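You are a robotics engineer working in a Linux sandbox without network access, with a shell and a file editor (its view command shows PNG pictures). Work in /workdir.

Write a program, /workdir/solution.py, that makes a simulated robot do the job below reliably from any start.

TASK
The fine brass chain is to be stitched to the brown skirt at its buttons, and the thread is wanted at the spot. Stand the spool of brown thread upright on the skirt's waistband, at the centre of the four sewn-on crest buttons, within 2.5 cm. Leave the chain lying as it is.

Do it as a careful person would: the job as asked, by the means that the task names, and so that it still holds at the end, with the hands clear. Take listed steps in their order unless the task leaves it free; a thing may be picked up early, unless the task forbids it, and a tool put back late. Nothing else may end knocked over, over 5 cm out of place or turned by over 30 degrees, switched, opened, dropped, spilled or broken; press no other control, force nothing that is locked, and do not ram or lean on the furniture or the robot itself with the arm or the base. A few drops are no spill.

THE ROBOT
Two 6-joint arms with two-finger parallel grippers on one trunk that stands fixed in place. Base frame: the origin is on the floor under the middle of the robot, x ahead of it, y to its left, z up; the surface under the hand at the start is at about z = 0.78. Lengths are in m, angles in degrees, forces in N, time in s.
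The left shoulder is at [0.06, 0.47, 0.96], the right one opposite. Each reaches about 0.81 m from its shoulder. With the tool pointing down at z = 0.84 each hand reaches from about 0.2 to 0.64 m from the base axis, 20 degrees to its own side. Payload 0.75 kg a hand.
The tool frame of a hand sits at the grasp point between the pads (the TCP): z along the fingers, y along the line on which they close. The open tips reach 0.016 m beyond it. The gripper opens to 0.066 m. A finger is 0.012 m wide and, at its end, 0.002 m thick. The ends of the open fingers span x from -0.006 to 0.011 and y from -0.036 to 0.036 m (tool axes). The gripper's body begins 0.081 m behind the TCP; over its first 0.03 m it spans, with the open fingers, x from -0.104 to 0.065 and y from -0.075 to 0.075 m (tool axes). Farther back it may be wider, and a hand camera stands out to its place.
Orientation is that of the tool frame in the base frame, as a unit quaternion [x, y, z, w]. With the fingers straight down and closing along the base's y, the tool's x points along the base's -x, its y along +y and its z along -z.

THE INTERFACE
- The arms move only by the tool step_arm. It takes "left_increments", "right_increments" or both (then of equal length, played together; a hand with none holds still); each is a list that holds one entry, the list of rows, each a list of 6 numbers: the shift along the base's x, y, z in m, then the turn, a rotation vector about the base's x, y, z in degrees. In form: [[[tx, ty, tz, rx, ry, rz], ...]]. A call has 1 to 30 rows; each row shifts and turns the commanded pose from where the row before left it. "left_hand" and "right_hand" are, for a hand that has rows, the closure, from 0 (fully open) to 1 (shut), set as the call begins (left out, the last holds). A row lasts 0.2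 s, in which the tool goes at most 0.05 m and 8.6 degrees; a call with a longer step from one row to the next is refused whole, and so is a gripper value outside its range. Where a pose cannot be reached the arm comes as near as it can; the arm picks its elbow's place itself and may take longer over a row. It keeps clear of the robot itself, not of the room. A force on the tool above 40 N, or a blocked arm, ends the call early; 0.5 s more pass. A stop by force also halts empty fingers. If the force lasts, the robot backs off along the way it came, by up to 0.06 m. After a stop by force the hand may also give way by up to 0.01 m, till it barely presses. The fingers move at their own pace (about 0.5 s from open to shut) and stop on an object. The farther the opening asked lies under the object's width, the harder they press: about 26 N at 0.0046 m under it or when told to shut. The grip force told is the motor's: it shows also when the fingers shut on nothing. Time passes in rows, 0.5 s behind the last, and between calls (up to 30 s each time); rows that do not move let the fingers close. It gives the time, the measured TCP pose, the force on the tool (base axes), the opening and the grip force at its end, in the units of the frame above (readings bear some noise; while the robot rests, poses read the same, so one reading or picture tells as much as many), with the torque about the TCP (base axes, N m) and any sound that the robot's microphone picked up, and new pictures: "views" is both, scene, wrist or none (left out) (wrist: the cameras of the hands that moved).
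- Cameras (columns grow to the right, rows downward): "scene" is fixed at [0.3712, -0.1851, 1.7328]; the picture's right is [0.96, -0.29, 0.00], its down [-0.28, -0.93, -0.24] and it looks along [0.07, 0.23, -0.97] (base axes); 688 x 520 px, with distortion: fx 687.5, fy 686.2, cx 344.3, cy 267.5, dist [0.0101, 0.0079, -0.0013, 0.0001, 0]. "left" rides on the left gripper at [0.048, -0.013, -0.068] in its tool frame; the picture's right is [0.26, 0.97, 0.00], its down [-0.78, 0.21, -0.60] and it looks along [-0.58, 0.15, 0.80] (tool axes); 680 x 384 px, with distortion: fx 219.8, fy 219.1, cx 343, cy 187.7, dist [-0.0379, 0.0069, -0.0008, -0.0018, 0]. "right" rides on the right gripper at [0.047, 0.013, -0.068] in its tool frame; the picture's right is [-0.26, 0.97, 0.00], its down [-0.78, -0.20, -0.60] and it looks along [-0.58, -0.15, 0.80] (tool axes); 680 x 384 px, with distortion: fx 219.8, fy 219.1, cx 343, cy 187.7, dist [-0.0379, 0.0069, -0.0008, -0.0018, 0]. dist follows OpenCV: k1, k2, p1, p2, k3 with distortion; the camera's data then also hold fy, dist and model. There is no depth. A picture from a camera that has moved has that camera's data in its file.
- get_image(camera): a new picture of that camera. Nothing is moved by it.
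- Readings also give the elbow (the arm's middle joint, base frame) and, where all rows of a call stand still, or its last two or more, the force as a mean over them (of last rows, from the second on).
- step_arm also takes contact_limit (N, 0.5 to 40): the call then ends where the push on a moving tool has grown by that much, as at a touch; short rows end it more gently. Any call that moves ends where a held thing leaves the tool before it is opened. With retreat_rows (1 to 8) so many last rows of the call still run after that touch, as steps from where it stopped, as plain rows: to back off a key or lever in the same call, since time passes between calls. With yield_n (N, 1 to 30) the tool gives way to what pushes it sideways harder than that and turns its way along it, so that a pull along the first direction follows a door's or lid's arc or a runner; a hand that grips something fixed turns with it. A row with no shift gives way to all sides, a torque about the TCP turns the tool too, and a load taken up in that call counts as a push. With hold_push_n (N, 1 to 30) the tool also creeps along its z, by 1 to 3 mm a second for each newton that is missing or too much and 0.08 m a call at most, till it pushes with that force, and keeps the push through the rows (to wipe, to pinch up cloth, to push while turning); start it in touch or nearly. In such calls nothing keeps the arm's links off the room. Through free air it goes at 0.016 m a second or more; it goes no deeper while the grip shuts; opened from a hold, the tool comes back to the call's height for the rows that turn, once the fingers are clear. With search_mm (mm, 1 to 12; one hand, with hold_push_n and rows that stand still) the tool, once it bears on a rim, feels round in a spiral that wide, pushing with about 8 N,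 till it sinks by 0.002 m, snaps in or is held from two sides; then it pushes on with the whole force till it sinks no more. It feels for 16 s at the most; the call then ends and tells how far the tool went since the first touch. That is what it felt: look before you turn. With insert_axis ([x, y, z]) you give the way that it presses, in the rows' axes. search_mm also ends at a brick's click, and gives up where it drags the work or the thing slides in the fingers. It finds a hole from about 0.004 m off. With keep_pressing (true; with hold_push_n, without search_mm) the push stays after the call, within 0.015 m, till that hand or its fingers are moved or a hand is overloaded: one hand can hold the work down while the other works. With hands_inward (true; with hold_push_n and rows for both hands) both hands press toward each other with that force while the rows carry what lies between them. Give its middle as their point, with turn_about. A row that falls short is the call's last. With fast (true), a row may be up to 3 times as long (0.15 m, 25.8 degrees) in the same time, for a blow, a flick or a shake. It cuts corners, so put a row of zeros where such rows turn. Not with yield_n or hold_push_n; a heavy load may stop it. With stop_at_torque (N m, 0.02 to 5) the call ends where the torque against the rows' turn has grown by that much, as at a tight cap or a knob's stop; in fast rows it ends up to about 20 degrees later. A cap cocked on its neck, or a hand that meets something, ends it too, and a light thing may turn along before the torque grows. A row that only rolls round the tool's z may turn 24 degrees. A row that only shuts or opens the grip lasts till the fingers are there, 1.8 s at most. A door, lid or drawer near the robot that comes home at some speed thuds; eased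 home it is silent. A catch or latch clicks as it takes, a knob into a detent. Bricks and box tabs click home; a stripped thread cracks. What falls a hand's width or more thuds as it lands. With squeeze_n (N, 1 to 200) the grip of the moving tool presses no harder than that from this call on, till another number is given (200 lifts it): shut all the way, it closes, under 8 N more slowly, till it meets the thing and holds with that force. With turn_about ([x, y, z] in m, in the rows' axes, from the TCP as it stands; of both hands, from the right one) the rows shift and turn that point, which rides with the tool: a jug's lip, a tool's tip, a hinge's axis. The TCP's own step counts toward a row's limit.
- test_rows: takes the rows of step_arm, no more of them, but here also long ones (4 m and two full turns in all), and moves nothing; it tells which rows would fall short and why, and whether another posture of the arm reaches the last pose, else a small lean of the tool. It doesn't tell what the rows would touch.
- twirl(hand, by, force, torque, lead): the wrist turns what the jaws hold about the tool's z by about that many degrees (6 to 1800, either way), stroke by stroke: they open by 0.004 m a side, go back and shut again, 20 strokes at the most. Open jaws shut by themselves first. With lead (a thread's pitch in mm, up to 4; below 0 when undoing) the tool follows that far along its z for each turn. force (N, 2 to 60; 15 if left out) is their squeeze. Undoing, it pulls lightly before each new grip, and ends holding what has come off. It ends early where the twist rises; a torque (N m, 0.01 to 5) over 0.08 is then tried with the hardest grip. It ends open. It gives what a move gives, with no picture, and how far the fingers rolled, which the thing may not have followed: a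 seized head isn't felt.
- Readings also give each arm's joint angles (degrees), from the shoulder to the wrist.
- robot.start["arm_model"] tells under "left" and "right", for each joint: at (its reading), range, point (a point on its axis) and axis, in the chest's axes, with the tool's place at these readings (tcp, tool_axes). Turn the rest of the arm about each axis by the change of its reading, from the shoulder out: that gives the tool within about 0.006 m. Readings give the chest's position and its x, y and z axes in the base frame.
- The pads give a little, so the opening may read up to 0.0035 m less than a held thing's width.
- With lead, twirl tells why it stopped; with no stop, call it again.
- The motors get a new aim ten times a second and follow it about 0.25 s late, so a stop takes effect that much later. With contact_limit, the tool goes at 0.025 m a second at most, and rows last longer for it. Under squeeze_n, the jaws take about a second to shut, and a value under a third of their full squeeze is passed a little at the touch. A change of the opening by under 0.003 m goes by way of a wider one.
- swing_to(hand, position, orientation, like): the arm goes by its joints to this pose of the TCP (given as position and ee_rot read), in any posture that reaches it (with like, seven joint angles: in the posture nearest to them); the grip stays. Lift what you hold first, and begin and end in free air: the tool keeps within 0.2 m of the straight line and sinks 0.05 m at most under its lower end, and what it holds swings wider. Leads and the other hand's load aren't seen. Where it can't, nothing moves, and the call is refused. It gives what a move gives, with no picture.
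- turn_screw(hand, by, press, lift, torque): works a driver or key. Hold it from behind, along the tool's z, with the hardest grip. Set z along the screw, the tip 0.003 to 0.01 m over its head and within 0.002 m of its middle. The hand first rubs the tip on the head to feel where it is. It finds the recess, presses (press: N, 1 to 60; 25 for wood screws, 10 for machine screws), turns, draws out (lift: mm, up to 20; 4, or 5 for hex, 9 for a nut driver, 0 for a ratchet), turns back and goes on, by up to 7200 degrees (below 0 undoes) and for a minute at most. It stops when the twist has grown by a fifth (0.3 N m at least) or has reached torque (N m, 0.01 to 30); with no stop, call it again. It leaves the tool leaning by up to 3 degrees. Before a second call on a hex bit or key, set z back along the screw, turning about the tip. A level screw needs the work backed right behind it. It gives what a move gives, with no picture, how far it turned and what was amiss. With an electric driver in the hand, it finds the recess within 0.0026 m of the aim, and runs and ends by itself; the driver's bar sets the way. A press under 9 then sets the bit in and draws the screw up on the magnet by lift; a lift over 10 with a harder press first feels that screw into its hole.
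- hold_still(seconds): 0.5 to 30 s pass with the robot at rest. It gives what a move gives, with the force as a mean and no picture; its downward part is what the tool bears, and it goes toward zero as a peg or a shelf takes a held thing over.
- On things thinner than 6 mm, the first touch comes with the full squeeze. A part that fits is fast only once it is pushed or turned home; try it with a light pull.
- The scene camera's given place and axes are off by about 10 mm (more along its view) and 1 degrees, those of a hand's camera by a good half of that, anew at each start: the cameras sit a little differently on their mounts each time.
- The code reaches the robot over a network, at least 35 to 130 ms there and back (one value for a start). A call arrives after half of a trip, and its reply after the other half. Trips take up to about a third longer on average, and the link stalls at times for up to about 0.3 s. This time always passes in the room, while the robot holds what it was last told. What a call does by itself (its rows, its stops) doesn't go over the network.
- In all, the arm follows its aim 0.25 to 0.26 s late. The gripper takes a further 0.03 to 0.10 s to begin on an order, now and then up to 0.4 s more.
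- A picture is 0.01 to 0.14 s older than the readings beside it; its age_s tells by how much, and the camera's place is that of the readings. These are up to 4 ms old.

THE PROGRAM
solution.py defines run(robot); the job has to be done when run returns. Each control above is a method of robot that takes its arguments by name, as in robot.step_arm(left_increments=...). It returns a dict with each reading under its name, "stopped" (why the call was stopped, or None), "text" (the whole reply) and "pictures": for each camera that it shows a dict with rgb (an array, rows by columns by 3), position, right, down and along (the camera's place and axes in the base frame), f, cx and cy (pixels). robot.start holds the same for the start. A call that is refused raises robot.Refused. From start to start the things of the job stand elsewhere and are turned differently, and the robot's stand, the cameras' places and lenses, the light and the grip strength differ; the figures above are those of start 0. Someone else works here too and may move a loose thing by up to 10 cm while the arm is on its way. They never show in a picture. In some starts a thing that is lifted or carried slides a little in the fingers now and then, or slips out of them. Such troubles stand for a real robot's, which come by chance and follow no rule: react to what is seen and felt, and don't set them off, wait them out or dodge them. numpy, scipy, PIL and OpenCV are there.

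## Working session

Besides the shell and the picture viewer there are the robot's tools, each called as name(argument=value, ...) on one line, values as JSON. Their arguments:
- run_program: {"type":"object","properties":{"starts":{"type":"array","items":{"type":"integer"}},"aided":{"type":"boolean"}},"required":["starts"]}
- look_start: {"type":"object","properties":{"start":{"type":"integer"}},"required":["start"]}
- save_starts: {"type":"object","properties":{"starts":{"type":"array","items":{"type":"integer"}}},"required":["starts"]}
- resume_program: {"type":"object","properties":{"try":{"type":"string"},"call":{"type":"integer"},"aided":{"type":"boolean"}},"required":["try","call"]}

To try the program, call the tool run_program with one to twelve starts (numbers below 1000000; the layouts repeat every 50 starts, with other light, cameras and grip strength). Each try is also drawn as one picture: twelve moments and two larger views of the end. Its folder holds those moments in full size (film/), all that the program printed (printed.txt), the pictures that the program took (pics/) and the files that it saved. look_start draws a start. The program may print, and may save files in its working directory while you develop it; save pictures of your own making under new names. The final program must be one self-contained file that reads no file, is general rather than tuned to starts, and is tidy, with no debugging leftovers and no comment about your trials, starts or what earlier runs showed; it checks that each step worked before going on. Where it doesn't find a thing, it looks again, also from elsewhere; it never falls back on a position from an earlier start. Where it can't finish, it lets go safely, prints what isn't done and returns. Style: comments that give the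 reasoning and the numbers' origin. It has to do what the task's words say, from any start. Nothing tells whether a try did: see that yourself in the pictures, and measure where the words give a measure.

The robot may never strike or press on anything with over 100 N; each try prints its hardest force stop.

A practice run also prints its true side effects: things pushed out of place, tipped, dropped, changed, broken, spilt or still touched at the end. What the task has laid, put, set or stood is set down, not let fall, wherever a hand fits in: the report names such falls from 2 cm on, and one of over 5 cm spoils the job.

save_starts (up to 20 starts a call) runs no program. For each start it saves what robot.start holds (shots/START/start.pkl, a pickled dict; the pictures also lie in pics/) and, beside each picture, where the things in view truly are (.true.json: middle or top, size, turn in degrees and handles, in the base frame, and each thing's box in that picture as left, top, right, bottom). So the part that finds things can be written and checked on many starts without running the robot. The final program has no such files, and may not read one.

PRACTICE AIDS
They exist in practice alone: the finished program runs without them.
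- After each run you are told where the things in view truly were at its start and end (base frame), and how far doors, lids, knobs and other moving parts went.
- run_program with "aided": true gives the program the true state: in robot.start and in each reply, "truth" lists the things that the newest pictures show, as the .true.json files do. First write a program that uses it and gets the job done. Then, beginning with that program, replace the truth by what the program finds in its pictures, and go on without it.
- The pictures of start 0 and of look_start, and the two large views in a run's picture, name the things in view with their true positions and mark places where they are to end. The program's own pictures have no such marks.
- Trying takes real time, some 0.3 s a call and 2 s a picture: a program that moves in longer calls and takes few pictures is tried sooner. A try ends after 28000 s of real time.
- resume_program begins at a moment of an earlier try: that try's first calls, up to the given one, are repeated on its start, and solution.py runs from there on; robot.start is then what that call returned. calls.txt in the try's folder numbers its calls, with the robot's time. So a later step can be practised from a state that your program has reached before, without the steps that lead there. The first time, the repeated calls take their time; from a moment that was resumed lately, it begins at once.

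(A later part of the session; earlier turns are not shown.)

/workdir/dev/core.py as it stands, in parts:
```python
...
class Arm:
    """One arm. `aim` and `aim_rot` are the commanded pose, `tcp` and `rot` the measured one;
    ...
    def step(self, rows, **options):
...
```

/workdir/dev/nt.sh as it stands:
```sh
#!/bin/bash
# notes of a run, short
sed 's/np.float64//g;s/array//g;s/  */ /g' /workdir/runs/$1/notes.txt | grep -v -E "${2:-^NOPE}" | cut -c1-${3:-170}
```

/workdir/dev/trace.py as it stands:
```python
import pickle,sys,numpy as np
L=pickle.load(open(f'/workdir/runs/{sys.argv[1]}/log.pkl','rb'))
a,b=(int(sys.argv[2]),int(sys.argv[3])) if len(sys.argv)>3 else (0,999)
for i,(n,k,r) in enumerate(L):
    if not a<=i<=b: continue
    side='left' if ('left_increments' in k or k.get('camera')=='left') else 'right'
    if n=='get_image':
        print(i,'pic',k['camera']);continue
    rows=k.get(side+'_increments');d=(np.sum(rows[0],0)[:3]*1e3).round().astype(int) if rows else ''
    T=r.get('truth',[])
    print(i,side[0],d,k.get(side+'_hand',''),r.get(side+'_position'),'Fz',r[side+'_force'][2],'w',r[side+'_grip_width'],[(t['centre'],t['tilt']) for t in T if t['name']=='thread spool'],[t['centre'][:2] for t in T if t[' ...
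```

run_program(starts=[50,52,54,55,56,57,58,60], aided=true)

```text
start 50: the program ran to its end; ended at 59 s after 42 calls; force stops 0; side effects: none; picture: runs/018_start50/film.png
truly, at the start (base frame, m): thread spool middle [0.42, 0.136, 0.801], turned -3.0 degrees; gathered skirt middle [0.742, -0.105, 0.786], its own corners [[0.598, 0.048, 0.789], [0.614, -0.262, 0.789], [0.997, -0.377, 0.783], [0.99, 0.156, 0.783]], 100% lying open; fine brass chain middle [0.668, -0.038, 0.788]; sewn crest button middle [0.62, -0.061, 0.786], turned -89.0 degrees; sewn crest button middle [0.627, -0.155, 0.787], turned -93.0 degrees; spare crest button middle [0.515, 0.26, 0.785], turned 40.0 degrees; sewn crest button middle [0.655, -0.059, 0.786], turned -58.0 degrees; sewn crest button middle [0.661, -0.154, 0.786], turned -97.0 degrees; spare crest button middle [0.53, 0.3, 0.785], turned -70.0 degrees; spare crest button middle [0.585, 0.31, 0.785], turned -150.0 degrees; chain-nose pliers grip middle [0.714, -0.222, 0.788], turned to 20.8 degrees (shut 21.0, open 0.0); chain-nose pliers middle [0.714, 0.014, 0.788], turned -103.0 degrees
truly, at the end (base frame, m): thread spool middle [0.651, -0.107, 0.805], turned -23.0 degrees; gathered skirt middle [0.742, -0.105, 0.786], its own corners [[0.598, 0.048, 0.789], [0.614, -0.262, 0.789], [0.997, -0.377, 0.783], [0.99, 0.156, 0.783]], 100% lying open; fine brass chain middle [0.668, -0.038, 0.788]; spare crest button middle [0.515, 0.26, 0.785], turned 40.0 degrees; spare crest button middle [0.53, 0.3, 0.785], turned -70.0 degrees; spare crest button middle [0.585, 0.31, 0.785], turned -150.0 degrees; large cog charm middle [0.585, -0.485, 0.783], turned -90.0 degrees; sewn crest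 button middle [0.627, -0.155, 0.787], turned -93.0 degrees; small cog charm middle [0.61, -0.518, 0.783], turned -65.0 degrees
truly, parts that move: chain-nose pliers grip turns from 21 (shut) to 0 (open) degrees: 20.8 at the start, 20.8 to 20.8 on the way, 20.8 at the end; chain-nose pliers grip turns from 17 (shut) to 0 (open) degrees: 17 at the start, 17 to 17 on the way, 17 at the end; chain-nose pliers grip turns from 17 (shut) to 0 (open) degrees: 17 at the start, 17 to 17 on the way, 17 at the end; chain-nose pliers grip turns from 21 (shut) to 0 (open) degrees: 20.8 at the start, 20.8 to 20.8 on the way, 20.8 at the end
Done: the spool stands 10 mm from the buttons' centre.

start 52: the program ran to its end; ended at 55 s after 39 calls; force stops 0; side effects: none; picture: runs/018_start52/film.png
truly, at the start (base frame, m): thread spool middle [0.338, -0.028, 0.801], turned 84.0 degrees; gathered skirt middle [0.742, -0.105, 0.786], its own corners [[0.598, 0.048, 0.789], [0.614, -0.262, 0.789], [0.997, -0.377, 0.783], [0.99, 0.156, 0.783]], 100% lying open; fine brass chain middle [0.668, -0.038, 0.788]; sewn crest button middle [0.627, -0.155, 0.787], turned -93.0 degrees; sewn crest button middle [0.62, -0.061, 0.786], turned -89.0 degrees; sewn crest button middle [0.661, -0.154, 0.786], turned -97.0 degrees; spare crest button middle [0.515, 0.26, 0.785], turned 40.0 degrees; sewn crest button middle [0.655, -0.059, 0.786], turned -58.0 degrees; spare crest button middle [0.53, 0.3, 0.785], turned -70.0 degrees; chain-nose pliers grip middle [0.714, -0.222, 0.788], turned to 20.8 degrees (shut 21.0, open 0.0); large cog charm middle [0.585, -0.485, 0.783], turned -90.0 degrees
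truly, at the end (base frame, m): thread spool middle [0.647, -0.107, 0.805], turned 40.0 degrees; gathered skirt middle [0.742, -0.105, 0.786], its own corners [[0.598, 0.048, 0.789], [0.614, -0.262, 0.789], [0.997, -0.377, 0.783], [0.99, 0.156, 0.783]], 100% lying open; fine brass chain middle [0.668, -0.038, 0.788]; spare crest button middle [0.515, 0.26, 0.785], turned 40.0 degrees; spare crest button middle [0.53, 0.3, 0.785], turned -70.0 degrees; spare crest button middle [0.585, 0.31, 0.785], turned -150.0 degrees; white dish middle [0.54, 0.46, 0.79], turned -90.0 degrees; large cog charm middle [0.585, -0.485, 0.783], turned -90.0 degrees; sewn crest button middle [0.627, -0.155, 0.787], turned -93.0 degrees; small cog charm middle [0.61, -0.518, 0.783], turned -65.0 degrees
truly, parts that move: chain-nose pliers grip turns from 21 (shut) to 0 (open) degrees: 20.8 at the start, 20.8 to 20.8 on the way, 20.8 at the end; chain-nose pliers grip turns from 21 (shut) to 0 (open) degrees: 20.8 at the start, 20.8 to 20.8 on the way, 20.8 at the end; chain-nose pliers grip turns from 17 (shut) to 0 (open) degrees: 17 at the start, 17 to 17 on the way, 17 at the end
Done: the spool stands 6 mm from the buttons' centre.

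start 54: the program ran to its end; ended at 57 s after 40 calls; force stops 0; side effects: none; picture: runs/018_start54/film.png
truly, at the start (base frame, m): thread spool middle [0.452, -0.034, 0.801], turned -118.0 degrees; gathered skirt middle [0.792, -0.155, 0.786], its own corners [[0.648, -0.002, 0.789], [0.664, -0.311, 0.789], [1.047, -0.427, 0.783], [1.04, 0.106, 0.783]], 100% lying open; fine brass chain middle [0.718, -0.088, 0.788]; spare crest button middle [0.565, 0.21, 0.785], turned 40.0 degrees; sewn crest button middle [0.677, -0.205, 0.787], turned -93.0 degrees; spare crest button middle [0.58, 0.25, 0.785], turned -70.0 degrees; sewn crest button middle [0.67, -0.111, 0.786], turned -89.0 degrees; sewn crest button middle [0.711, -0.204, 0.786], turned -97.0 degrees; sewn crest button middle [0.705, -0.109, 0.786], turned -58.0 degrees; spare crest button middle [0.635, 0.26, 0.785], turned -150.0 degrees; chain-nose pliers grip middle [0.764, -0.271, 0.788], turned to 20.8 degrees (shut 21.0, open 0.0); chain-nose pliers middle [0.78, -0.255, 0.787], turned 135.0 degrees; large cog charm middle [0.635, -0.535, 0.783], turned -90.0 degrees
truly, at the end (base frame, m): thread spool middle [0.696, -0.151, 0.805], turned -132.0 degrees; gathered skirt middle [0.792, -0.155, 0.786], its own corners [[0.648, -0.002, 0.789], [0.664, -0.311, 0.789], [1.047, -0.427, 0.783], [1.04, 0.106, 0.783]], 100% lying open; fine brass chain middle [0.718, -0.088, 0.788]; spare crest button middle [0.565, 0.21, 0.785], turned 40.0 degrees; spare crest button middle [0.58, 0.25, 0.785], turned -70.0 degrees; white dish middle [0.59, 0.41, 0.79], turned -90.0 degrees; spare crest button middle [0.635, 0.26, 0.785], turned -150.0 degrees
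truly, parts that move: chain-nose pliers grip turns from 21 (shut) to 0 (open) degrees: 20.8 at the start, 20.8 to 20.8 on the way, 20.8 at the end; chain-nose pliers grip turns from 17 (shut) to 0 (open) degrees: 17 at the start, 17 to 17 on the way, 17 at the end; chain-nose pliers grip turns from 21 (shut) to 0 (open) degrees: 20.8 at the start, 20.8 to 20.8 on the way, 20.8 at the end
Done: the spool stands 8 mm from the buttons' centre.

start 55: the program ran to its end; ended at 52 s after 37 calls; force stops 0; side effects: none; picture: runs/018_start55/film.png
truly, at the start (base frame, m): thread spool middle [0.44, -0.025, 0.801], turned -134.0 degrees; gathered skirt middle [0.742, -0.105, 0.786], its own corners [[0.598, 0.048, 0.789], [0.614, -0.261, 0.789], [0.997, -0.377, 0.783], [0.99, 0.156, 0.783]], 100% lying open; fine brass chain middle [0.668, -0.038, 0.788]; spare crest button middle [0.515, 0.26, 0.785], turned 40.0 degrees; spare crest button middle [0.53, 0.3, 0.785], turned -70.0 degrees; sewn crest button middle [0.627, -0.155, 0.787], turned -93.0 degrees; sewn crest button middle [0.62, -0.061, 0.786], turned -89.0 degrees; large cog charm middle [0.585, -0.485, 0.783], turned -90.0 degrees; spare crest button middle [0.585, 0.31, 0.785], turned -150.0 degrees; sewn crest button middle [0.661, -0.154, 0.786], turned -97.0 degrees; sewn crest button middle [0.655, -0.059, 0.786], turned -58.0 degrees; chain-nose pliers grip middle [0.714, -0.221, 0.788], turned to 20.8 degrees (shut 21.0, open 0.0); small cog charm middle [0.61, -0.518, 0.783], turned -65.0 degrees; large cog charm middle [0.64, -0.492, 0.783], turned -40.0 degrees; chain-nose pliers middle [0.714, 0.014, 0.788], turned -103.0 degrees; chain-nose pliers middle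 [0.73, -0.205, 0.787], turned 135.0 degrees
truly, at the end (base frame, m): thread spool middle [0.652, -0.107, 0.805], turned -164.0 degrees; gathered skirt middle [0.742, -0.105, 0.786], its own corners [[0.598, 0.048, 0.789], [0.614, -0.261, 0.789], [0.997, -0.377, 0.783], [0.99, 0.156, 0.783]], 100% lying open; fine brass chain middle [0.668, -0.038, 0.788]; spare crest button middle [0.515, 0.26, 0.785], turned 40.0 degrees; spare crest button middle [0.53, 0.3, 0.785], turned -70.0 degrees; spare crest button middle [0.585, 0.31, 0.785], turned -150.0 degrees; white dish middle [0.54, 0.46, 0.79], turned -90.0 degrees; large cog charm middle [0.585, -0.485, 0.783], turned -90.0 degrees; sewn crest button middle [0.627, -0.155, 0.787], turned -93.0 degrees; small cog charm middle [0.61, -0.518, 0.783], turned -65.0 degrees
truly, parts that move: chain-nose pliers grip turns from 21 (shut) to 0 (open) degrees: 20.8 at the start, 20.8 to 20.8 on the way, 20.8 at the end; chain-nose pliers grip turns from 21 (shut) to 0 (open) degrees: 20.8 at the start, 20.8 to 20.8 on the way, 20.8 at the end; chain-nose pliers grip turns from 17 (shut) to 0 (open) degrees: 17 at the start, 17 to 17 on the way, 17 at the end
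Done: the spool stands 11 mm from the buttons' centre.

start 56: the program ran to its end; ended at 61 s after 41 calls; force stops 0; side effects: none; picture: runs/018_start56/film.png
truly, at the start (base frame, m): thread spool middle [0.311, -0.006, 0.801], turned 75.0 degrees; gathered skirt middle [0.742, -0.105, 0.786], its own corners [[0.598, 0.048, 0.789], [0.614, -0.262, 0.789], [0.997, -0.377, 0.783], [0.99, 0.156, 0.783]], 100% lying open; fine brass chain middle [0.668, -0.038, 0.788]; spare crest button middle [0.515, 0.26, 0.785], turned 40.0 degrees; spare crest button middle [0.53, 0.3, 0.785], turned -70.0 degrees; spare crest button middle [0.585, 0.31, 0.785], turned -150.0 degrees; sewn crest button middle [0.62, -0.061, 0.786], turned -89.0 degrees; sewn crest button middle [0.627, -0.155, 0.787], turned -93.0 degrees; sewn crest button middle [0.655, -0.059, 0.786], turned -58.0 degrees; sewn crest button middle [0.661, -0.154, 0.786], turned -97.0 degrees; chain-nose pliers middle [0.714, 0.014, 0.788], turned -103.0 degrees
truly, at the end (base frame, m): thread spool middle [0.649, -0.109, 0.805], turned 29.0 degrees; gathered skirt middle [0.742, -0.105, 0.786], its own corners [[0.598, 0.048, 0.789], [0.614, -0.262, 0.789], [0.997, -0.377, 0.783], [0.99, 0.156, 0.783]], 100% lying open; fine brass chain middle [0.668, -0.038, 0.788]; spare crest button middle [0.515, 0.26, 0.785], turned 40.0 degrees; spare crest button middle [0.53, 0.3, 0.785], turned -70.0 degrees; white dish middle [0.54, 0.46, 0.79], turned -90.0 degrees; spare crest button middle [0.585, 0.31, 0.785], turned -150.0 degrees; large cog charm middle [0.585, -0.485, 0.783], turned -90.0 degrees; sewn crest button middle [0.627, -0.155, 0.787], turned -93.0 degrees
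truly, parts that move: chain-nose pliers grip turns from 21 (shut) to 0 (open) degrees: 20.8 at the start, 20.8 to 20.8 on the way, 20.8 at the end; chain-nose pliers grip turns from 17 (shut) to 0 (open) degrees: 17 at the start, 17 to 17 on the way, 17 at the end; chain-nose pliers grip turns from 17 (shut) to 0 (open) degrees: 17 at the start, 17 to 17 on the way, 17 at the end
Done: the spool stands 8 mm from the buttons' centre.

start 57: the program ran to its end; ended at 81 s after 52 calls; force stops 0; side effects: none; picture: runs/018_start57/film.png
truly, at the start (base frame, m): thread spool middle [0.392, 0.01, 0.801], turned -137.0 degrees; gathered skirt middle [0.742, -0.105, 0.786], its own corners [[0.598, 0.048, 0.789], [0.614, -0.261, 0.789], [0.997, -0.377, 0.783], [0.99, 0.156, 0.783]], 100% lying open; fine brass chain middle [0.668, -0.038, 0.788]; spare crest button middle [0.515, 0.26, 0.785], turned 40.0 degrees; spare crest button middle [0.53, 0.3, 0.785], turned -70.0 degrees; sewn crest button middle [0.627, -0.155, 0.787], turned -93.0 degrees; sewn crest button middle [0.62, -0.061, 0.786], turned -89.0 degrees; sewn crest button middle [0.661, -0.154, 0.786], turned -97.0 degrees; spare crest button middle [0.585, 0.31, 0.785], turned -150.0 degrees; sewn crest button middle [0.655, -0.059, 0.786], turned -58.0 degrees; chain-nose pliers grip middle [0.714, -0.221, 0.788], turned to 20.8 degrees (shut 21.0, open 0.0); chain-nose pliers middle [0.73, -0.205, 0.787], turned 135.0 degrees; large cog charm middle [0.585, -0.485, 0.783], turned -90.0 degrees
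truly, at the end (base frame, m): thread spool middle [0.65, -0.122, 0.805], turned 172.0 degrees; gathered skirt middle [0.742, -0.105, 0.786], its own corners [[0.598, 0.048, 0.789], [0.614, -0.261, 0.789], [0.997, -0.377, 0.783], [0.99, 0.156, 0.783]], 100% lying open; fine brass chain middle [0.668, -0.038, 0.788]; spare crest button middle [0.515, 0.26, 0.785], turned 40.0 degrees; spare crest button middle [0.53, 0.3, 0.785], turned -70.0 degrees; white dish middle [0.54, 0.46, 0.79], turned -90.0 degrees; spare crest button middle [0.585, 0.31, 0.785], turned -150.0 degrees; large cog charm middle [0.585, -0.485, 0.783], turned -90.0 degrees; sewn crest button middle [0.627, -0.155, 0.787], turned -93.0 degrees
truly, parts that move: chain-nose pliers grip turns from 21 (shut) to 0 (open) degrees: 20.8 at the start, 20.8 to 20.8 on the way, 20.8 at the end; chain-nose pliers grip turns from 17 (shut) to 0 (open) degrees: 17 at the start, 17 to 17 on the way, 17 at the end; chain-nose pliers grip turns from 21 (shut) to 0 (open) degrees: 20.8 at the start, 20.8 to 20.8 on the way, 20.8 at the end; chain-nose pliers grip turns from 17 (shut) to 0 (open) degrees: 17 at the start, 17 to 17 on the way, 17 at the end
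Trouble: the spool is no longer where it was seen.
Done: the spool stands 17 mm from the buttons' centre.

start 58: the program ran to its end; ended at 60 s after 41 calls; force stops 0; side effects: none; picture: runs/018_start58/film.png
truly, at the start (base frame, m): thread spool middle [0.409, -0.029, 0.801], turned -64.0 degrees; gathered skirt middle [0.742, -0.105, 0.786], its own corners [[0.598, 0.048, 0.789], [0.614, -0.262, 0.789], [0.997, -0.377, 0.783], [0.99, 0.156, 0.783]], 100% lying open; fine brass chain middle [0.668, -0.038, 0.788]; spare crest button middle [0.515, 0.26, 0.785], turned 40.0 degrees; spare crest button middle [0.53, 0.3, 0.785], turned -70.0 degrees; sewn crest button middle [0.62, -0.061, 0.786], turned -89.0 degrees; spare crest button middle [0.585, 0.31, 0.785], turned -150.0 degrees; sewn crest button middle [0.655, -0.059, 0.786], turned -58.0 degrees; sewn crest button middle [0.627, -0.155, 0.787], turned -93.0 degrees; chain-nose pliers middle [0.714, 0.014, 0.788], turned -103.0 degrees
truly, at the end (base frame, m): thread spool middle [0.654, -0.109, 0.805], turned -103.0 degrees; gathered skirt middle [0.742, -0.105, 0.786], its own corners [[0.598, 0.048, 0.789], [0.614, -0.262, 0.789], [0.997, -0.377, 0.783], [0.99, 0.156, 0.783]], 100% lying open; fine brass chain middle [0.668, -0.038, 0.788]; spare crest button middle [0.515, 0.26, 0.785], turned 40.0 degrees; spare crest button middle [0.53, 0.3, 0.785], turned -70.0 degrees; spare crest button middle [0.585, 0.31, 0.785], turned -150.0 degrees; white dish middle [0.54, 0.46, 0.79], turned -90.0 degrees; large cog charm middle [0.585, -0.485, 0.783], turned -90.0 degrees; sewn crest button middle [0.627, -0.155, 0.787], turned -93.0 degrees
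truly, parts that move: chain-nose pliers grip turns from 21 (shut) to 0 (open) degrees: 20.8 at the start, 20.8 to 20.8 on the way, 20.8 at the end; chain-nose pliers grip turns from 17 (shut) to 0 (open) degrees: 17 at the start, 17 to 17 on the way, 17 at the end
Trouble: the right arm stopped: out of reach.
Done: the spool stands 14 mm from the buttons' centre.

start 60: the program ran to its end; ended at 53 s after 37 calls; force stops 0; side effects: none; picture: runs/018_start60/film.png
truly, at the start (base frame, m): thread spool middle [0.302, -0.031, 0.801], turned 176.0 degrees; gathered skirt middle [0.742, -0.105, 0.786], its own corners [[0.598, 0.048, 0.789], [0.614, -0.262, 0.789], [0.997, -0.377, 0.783], [0.99, 0.156, 0.783]], 100% lying open; fine brass chain middle [0.668, -0.038, 0.788]; spare crest button middle [0.515, 0.26, 0.785], turned 40.0 degrees; sewn crest button middle [0.627, -0.155, 0.787], turned -93.0 degrees; spare crest button middle [0.53, 0.3, 0.785], turned -70.0 degrees; sewn crest button middle [0.62, -0.061, 0.786], turned -89.0 degrees; sewn crest button middle [0.661, -0.154, 0.786], turned -97.0 degrees
truly, at the end (base frame, m): thread spool middle [0.649, -0.104, 0.805], turned 133.0 degrees; gathered skirt middle [0.742, -0.105, 0.786], its own corners [[0.598, 0.048, 0.789], [0.614, -0.262, 0.789], [0.997, -0.377, 0.783], [0.99, 0.156, 0.783]], 100% lying open; fine brass chain middle [0.668, -0.038, 0.788]; spare crest button middle [0.515, 0.26, 0.785], turned 40.0 degrees; spare crest button middle [0.53, 0.3, 0.785], turned -70.0 degrees; white dish middle [0.54, 0.46, 0.79], turned -90.0 degrees; spare crest button middle [0.585, 0.31, 0.785], turned -150.0 degrees; large cog charm middle [0.585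, -0.485, 0.783], turned -90.0 degrees; sewn crest button middle [0.627, -0.155, 0.787], turned -93.0 degrees
truly, parts that move: chain-nose pliers grip turns from 21 (shut) to 0 (open) degrees: 20.8 at the start, 20.8 to 20.8 on the way, 20.8 at the end; chain-nose pliers grip turns from 21 (shut) to 0 (open) degrees: 20.8 at the start, 20.8 to 20.8 on the way, 20.8 at the end; chain-nose pliers grip turns from 17 (shut) to 0 (open) degrees: 17 at the start, 17 to 17 on the way, 17 at the end; chain-nose pliers grip turns from 17 (shut) to 0 (open) degrees: 17 at the start, 17 to 17 on the way, 17 at the end
Done: the spool stands 9 mm from the buttons' centre.
```

```bash
cd /workdir/dev; ./nt.sh 018_start57 "table|calib|leg|pick" 150 | tail -9; python trace.py 018_start57 34 48 | cut -c1-120; echo; ./nt.sh 018_start58 "table|calib|leg|pick|held|butt" 260 | tail -5;  python trace.py 018_start58 28 40 | cut -c1-120; python downs.py 018 | cut -c1-130
```

```text
32 place [ 32.3 2.6 -36.9] turn [0. 0. 0.] band [ 1.9 4.6 -4.2] 0.5 ([0.612, -0.111, 0.84], 4)
34 buttons [0. 1. 0.58 0.88] 0.08 ([0.646, -0.105, 0.827], 6)
34 held [0.0068 0.001 0.0055] [-0.69 -0.08 -0.72] 0.61 0.0217 ([0.646, -0.105, 0.827], 6)
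34 place [ -0.2 -2.9 -21.8] turn [0. 0. 0.] band [ 3.8 4. -2.2] 1.3 ([0.646, -0.105, 0.827], 6)
36 buttons [0.08 0.96 0.62 0.92] 0.087 ([0.649, -0.109, 0.824], 7)
36 held [0.0064 0.0005 0.0053] [-0.69 -0.07 -0.72] 0.65 0.0217 ([0.649, -0.109, 0.824], 7)
36 place [ -2.5 1.2 -18.8] turn [0. 0. 0.] band [ 3.8 4.2 -2.2] 1.9 ([0.649, -0.109, 0.824], 7)
42 down 0.2 7 2 ([0.649, -0.111, 0.805], 5)
52 survey [ 0.649 -0.12 0.803] [ 0. -0. 1.] 0.87 [ 0.641 -0.105 0.788] [0.008 0.001 0. ] 0.0169 [[0.36, 0.1], [0.36, -0.1]] ([0.65, -0.122, 0.805], 0)
34 r [0 0 0]  [0.6575, -0.1173, 0.8294] Fz 2.2 w 0.0217 [([0.646, -0.105, 0.827], 6)] [[0.742, -0.105]] 
35 r [ 1 -4 -8]  [0.6602, -0.121, 0.827] Fz 5.4 w 0.0217 [([0.649, -0.109, 0.824], 7)] [[0.742, -0.105]] 
36 r [0 0 0]  [0.6602, -0.1212, 0.8267] Fz 4.4 w 0.0217 [([0.649, -0.109, 0.824], 7)] [[0.742, -0.105]] 
37 r [  0   0 -11]  [0.6602, -0.1214, 0.8146] Fz 5.2 w 0.0217 [([0.649, -0.109, 0.812], 6)] [[0.742, -0.105]] 
38 r [ 0  0 -3]  [0.6597, -0.1222, 0.8123] Fz 5.5 w 0.0217 [([0.649, -0.11, 0.81], 7)] [[0.742, -0.105]] 
39 r [ 0  0 -3]  [0.6595, -0.1222, 0.8102] Fz 4.1 w 0.0217 [([0.648, -0.11, 0.807], 7)] [[0.742, -0.105]] 
40 r [ 0  0 -3]  [0.6587, -0.1223, 0.8081] Fz 8.0 w 0.0217 [([0.648, -0.11, 0.805], 6)] [[0.742, -0.105]] 
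41 r [ 0  0 -3]  [0.6596, -0.122, 0.8076] Fz 5.7 w 0.0217 [([0.648, -0.11, 0.805], 6)] [[0.742, -0.105]] 
42 r [ 0  0 -3]  [0.6613, -0.1229, 0.808] Fz 10.2 w 0.0217 [([0.649, -0.111, 0.805], 5)] [[0.742, -0.105]] 
43 r [0 0 6]  [0.6618, -0.124, 0.8078] Fz 3.3 w 0.0217 [([0.65, -0.112, 0.805], 5)] [[0.742, -0.105]] 
44 r [0 0 0] 0.2 [0.6612, -0.1243, 0.8058] Fz 4.4 w 0.0526 [([0.65, -0.122, 0.805], 0)] [[0.742, -0.105]] 
45 r [ 0  0 45]  [0.6547, -0.1261, 0.8171] Fz -7.6 w 0.0526 [([0.65, -0.122, 0.805], 0)] [[0.742, -0.105]] 
46 r [ 0  0 33]  [0.6557, -0.1252, 0.8493] Fz -8.1 w 0.0526 [([0.65, -0.122, 0.805], 0)] [[0.742, -0.105]] 
47 r [0 0 0] 0.0 [0.656, -0.1254, 0.8508] Fz -8.0 w 0.0657 [([0.65, -0.122, 0.805], 0)] [[0.742, -0.105]] 
48 r [ 0  0 45]  [0.6577, -0.1246, 0.894] Fz -9.2 w 0.0657 [([0.65, -0.122, 0.805], 0)] [[0.742, -0.105]] 

24 place [ -3.1 4.5 -19.6] turn [0. 0. 0.] band [ 3.2 1.9 -0.5] 1.4 ([0.652, -0.112, 0.824], 4)
26 place [ -2.2 3. -15.2] turn [0. 0. 0.] band [ 3.1 1.9 -0.5] 1.5 ([0.651, -0.11, 0.819], 4)
32 down 1.1 3 -2 ([0.653, -0.109, 0.805], 4)
38 STOP None ['right hand out of reach, approached as far as the arm can: row 3 (row 3: the arm is stretched; short by 0.011 m and 0.0 degrees)'] ([0.654, -0.109, 0.805], 0)
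41 survey [ 0.668 -0.095 0.804] [ 0. -0. 1.] 0.92 [ 0.655 -0.093 0.788] [0.008 0.001 0. ] 0.0137 [[0.36, 0.1], [0.36, -0.1]] ([0.654, -0.109, 0.805], 0)
28 r [ 0  0 -3]  [0.6624, -0.1147, 0.8156] Fz 4.0 w 0.0198 [([0.652, -0.11, 0.811], 4)] [[0.742, -0.105]] 
29 r [ 0  0 -3]  [0.6628, -0.1144, 0.8142] Fz 3.8 w 0.0198 [([0.652, -0.109, 0.81], 4)] [[0.742, -0.105]] 
30 r [ 0  0 -3]  [0.6626, -0.1145, 0.8103] Fz 4.3 w 0.0198 [([0.652, -0.109, 0.806], 4)] [[0.742, -0.105]] 
31 r [ 0  0 -3]  [0.6635, -0.1139, 0.8098] Fz 5.3 w 0.0198 [([0.653, -0.109, 0.806], 5)] [[0.742, -0.105]] 
32 r [ 0  0 -3]  [0.6636, -0.1138, 0.8092] Fz 6.9 w 0.0198 [([0.653, -0.109, 0.805], 4)] [[0.742, -0.105]] 
33 r [0 0 5]  [0.6636, -0.1138, 0.8091] Fz 3.9 w 0.0198 [([0.653, -0.109, 0.805], 4)] [[0.742, -0.105]] 
34 r [0 0 0] 0.2 [0.6631, -0.1139, 0.8084] Fz 2.9 w 0.0528 [([0.654, -0.109, 0.805], 0)] [[0.742, -0.105]] 
35 r [ 0  0 45]  [0.6563, -0.1177, 0.8157] Fz -8.3 w 0.0528 [([0.654, -0.109, 0.805], 0)] [[0.742, -0.105]] 
36 r [ 0  0 37]  [0.659, -0.1161, 0.8547] Fz -7.6 w 0.0528 [([0.654, -0.109, 0.805], 0)] [[0.742, -0.105]] 
37 r [0 0 0] 0.0 [0.6591, -0.1156, 0.8585] Fz -8.2 w 0.066 [([0.654, -0.109, 0.805], 0)] [[0.742, -0.105]] 
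38 r [ 0  0 45]  [0.6593, -0.1152, 0.8964] Fz -0.9 w 0.066 [([0.654, -0.109, 0.805], 0)] [[0.742, -0.105]] 
39 r [-212 -126   74]  [0.4532, -0.2383, 0.9757] Fz 1.5 w 0.066 [([0.654, -0.109, 0.805], 0)] [[0.742, -0.105]] 
40 r [-147  -59   60]  [0.3075, -0.2961, 1.0491] Fz 4.4 w 0.066 [([0.654, -0.109, 0.805], 0)] [[0.742, -0.105]] 
018 50 r 0.66 gap -2 | lag/F -3/5 -3/5 -4/4 -3/4 -5/5 -7/9 | dz -3 -2 -4 -1 -1
018 52 r 0.65 gap -2 | lag/F 5/6 4/5 4/6 3/6 0/6 -2/8 | dz -2 -3 -3 -0 -1
018 54 r 0.70 gap -2 | lag/F 0/4 3/5 2/6 0/7 -2/8 | dz -6 -3 -1 -1
018 55 r 0.66 gap -2 | lag/F 5/4 4/4 7/5 5/6 3/6 | dz -2 -6 -1 -1
018 56 r 0.65 gap -2 | lag/F 0/5 4/5 1/3 1/4 -1/7 -4/7 | dz -7 0 -3 -1 -1
018 57 r 0.66 gap -2 | lag/F 1/5 0/6 -1/4 -2/8 -4/6 -7/10 | dz -2 -2 -2 -1 0
018 58 r 0.66 gap -2 | lag/F 4/1 3/4 1/4 2/4 0/5 -3/7 | dz -1 -1 -4 -1 -1
018 60 r 0.65 gap -1 | lag/F 7/4 8/4 6/5 4/4 3/6 | dz -3 -2 -1 -2
```

```bash
cd /workdir/dev; sed -n '38,48p' ../runs/018_start57/calls.txt | cut -c1-170; cat core.py > ../solution.py; cat >> ../solution.py <<'E'

import pickle
def run(robot):
    arm=Arm(robot,'right'); pics=[]
    def show(tag,r):
        t=[t for t in r['truth'] if t['name']=='thread spool'][0]
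        print(tag,arm.tcp,arm.opening,r['right_force'],t['centre'],t['tilt'])
        if r.get('pictures'): pics.append(r['pictures']['right']['rgb'])
    show('0',arm.step(np.zeros((1,6)),views='wrist'))
    for w in (0.025,0.029,0.033,0.040,0.052):
        show(w,arm.step(np.zeros((2,6)),right_hand=1-w/0.066,views='wrist'))
    pickle.dump(pics,open('pics.pkl','wb'))
E
```

```text
38 64.6 s step_arm
39 65.4 s step_arm
40 66.3 s step_arm
41 67.1 s step_arm
42 67.9 s step_arm
43 68.7 s step_arm
44 70.0 s step_arm
45 71.4 s step_arm
46 72.7 s step_arm
47 73.9 s step_arm
48 75.3 s step_arm
```

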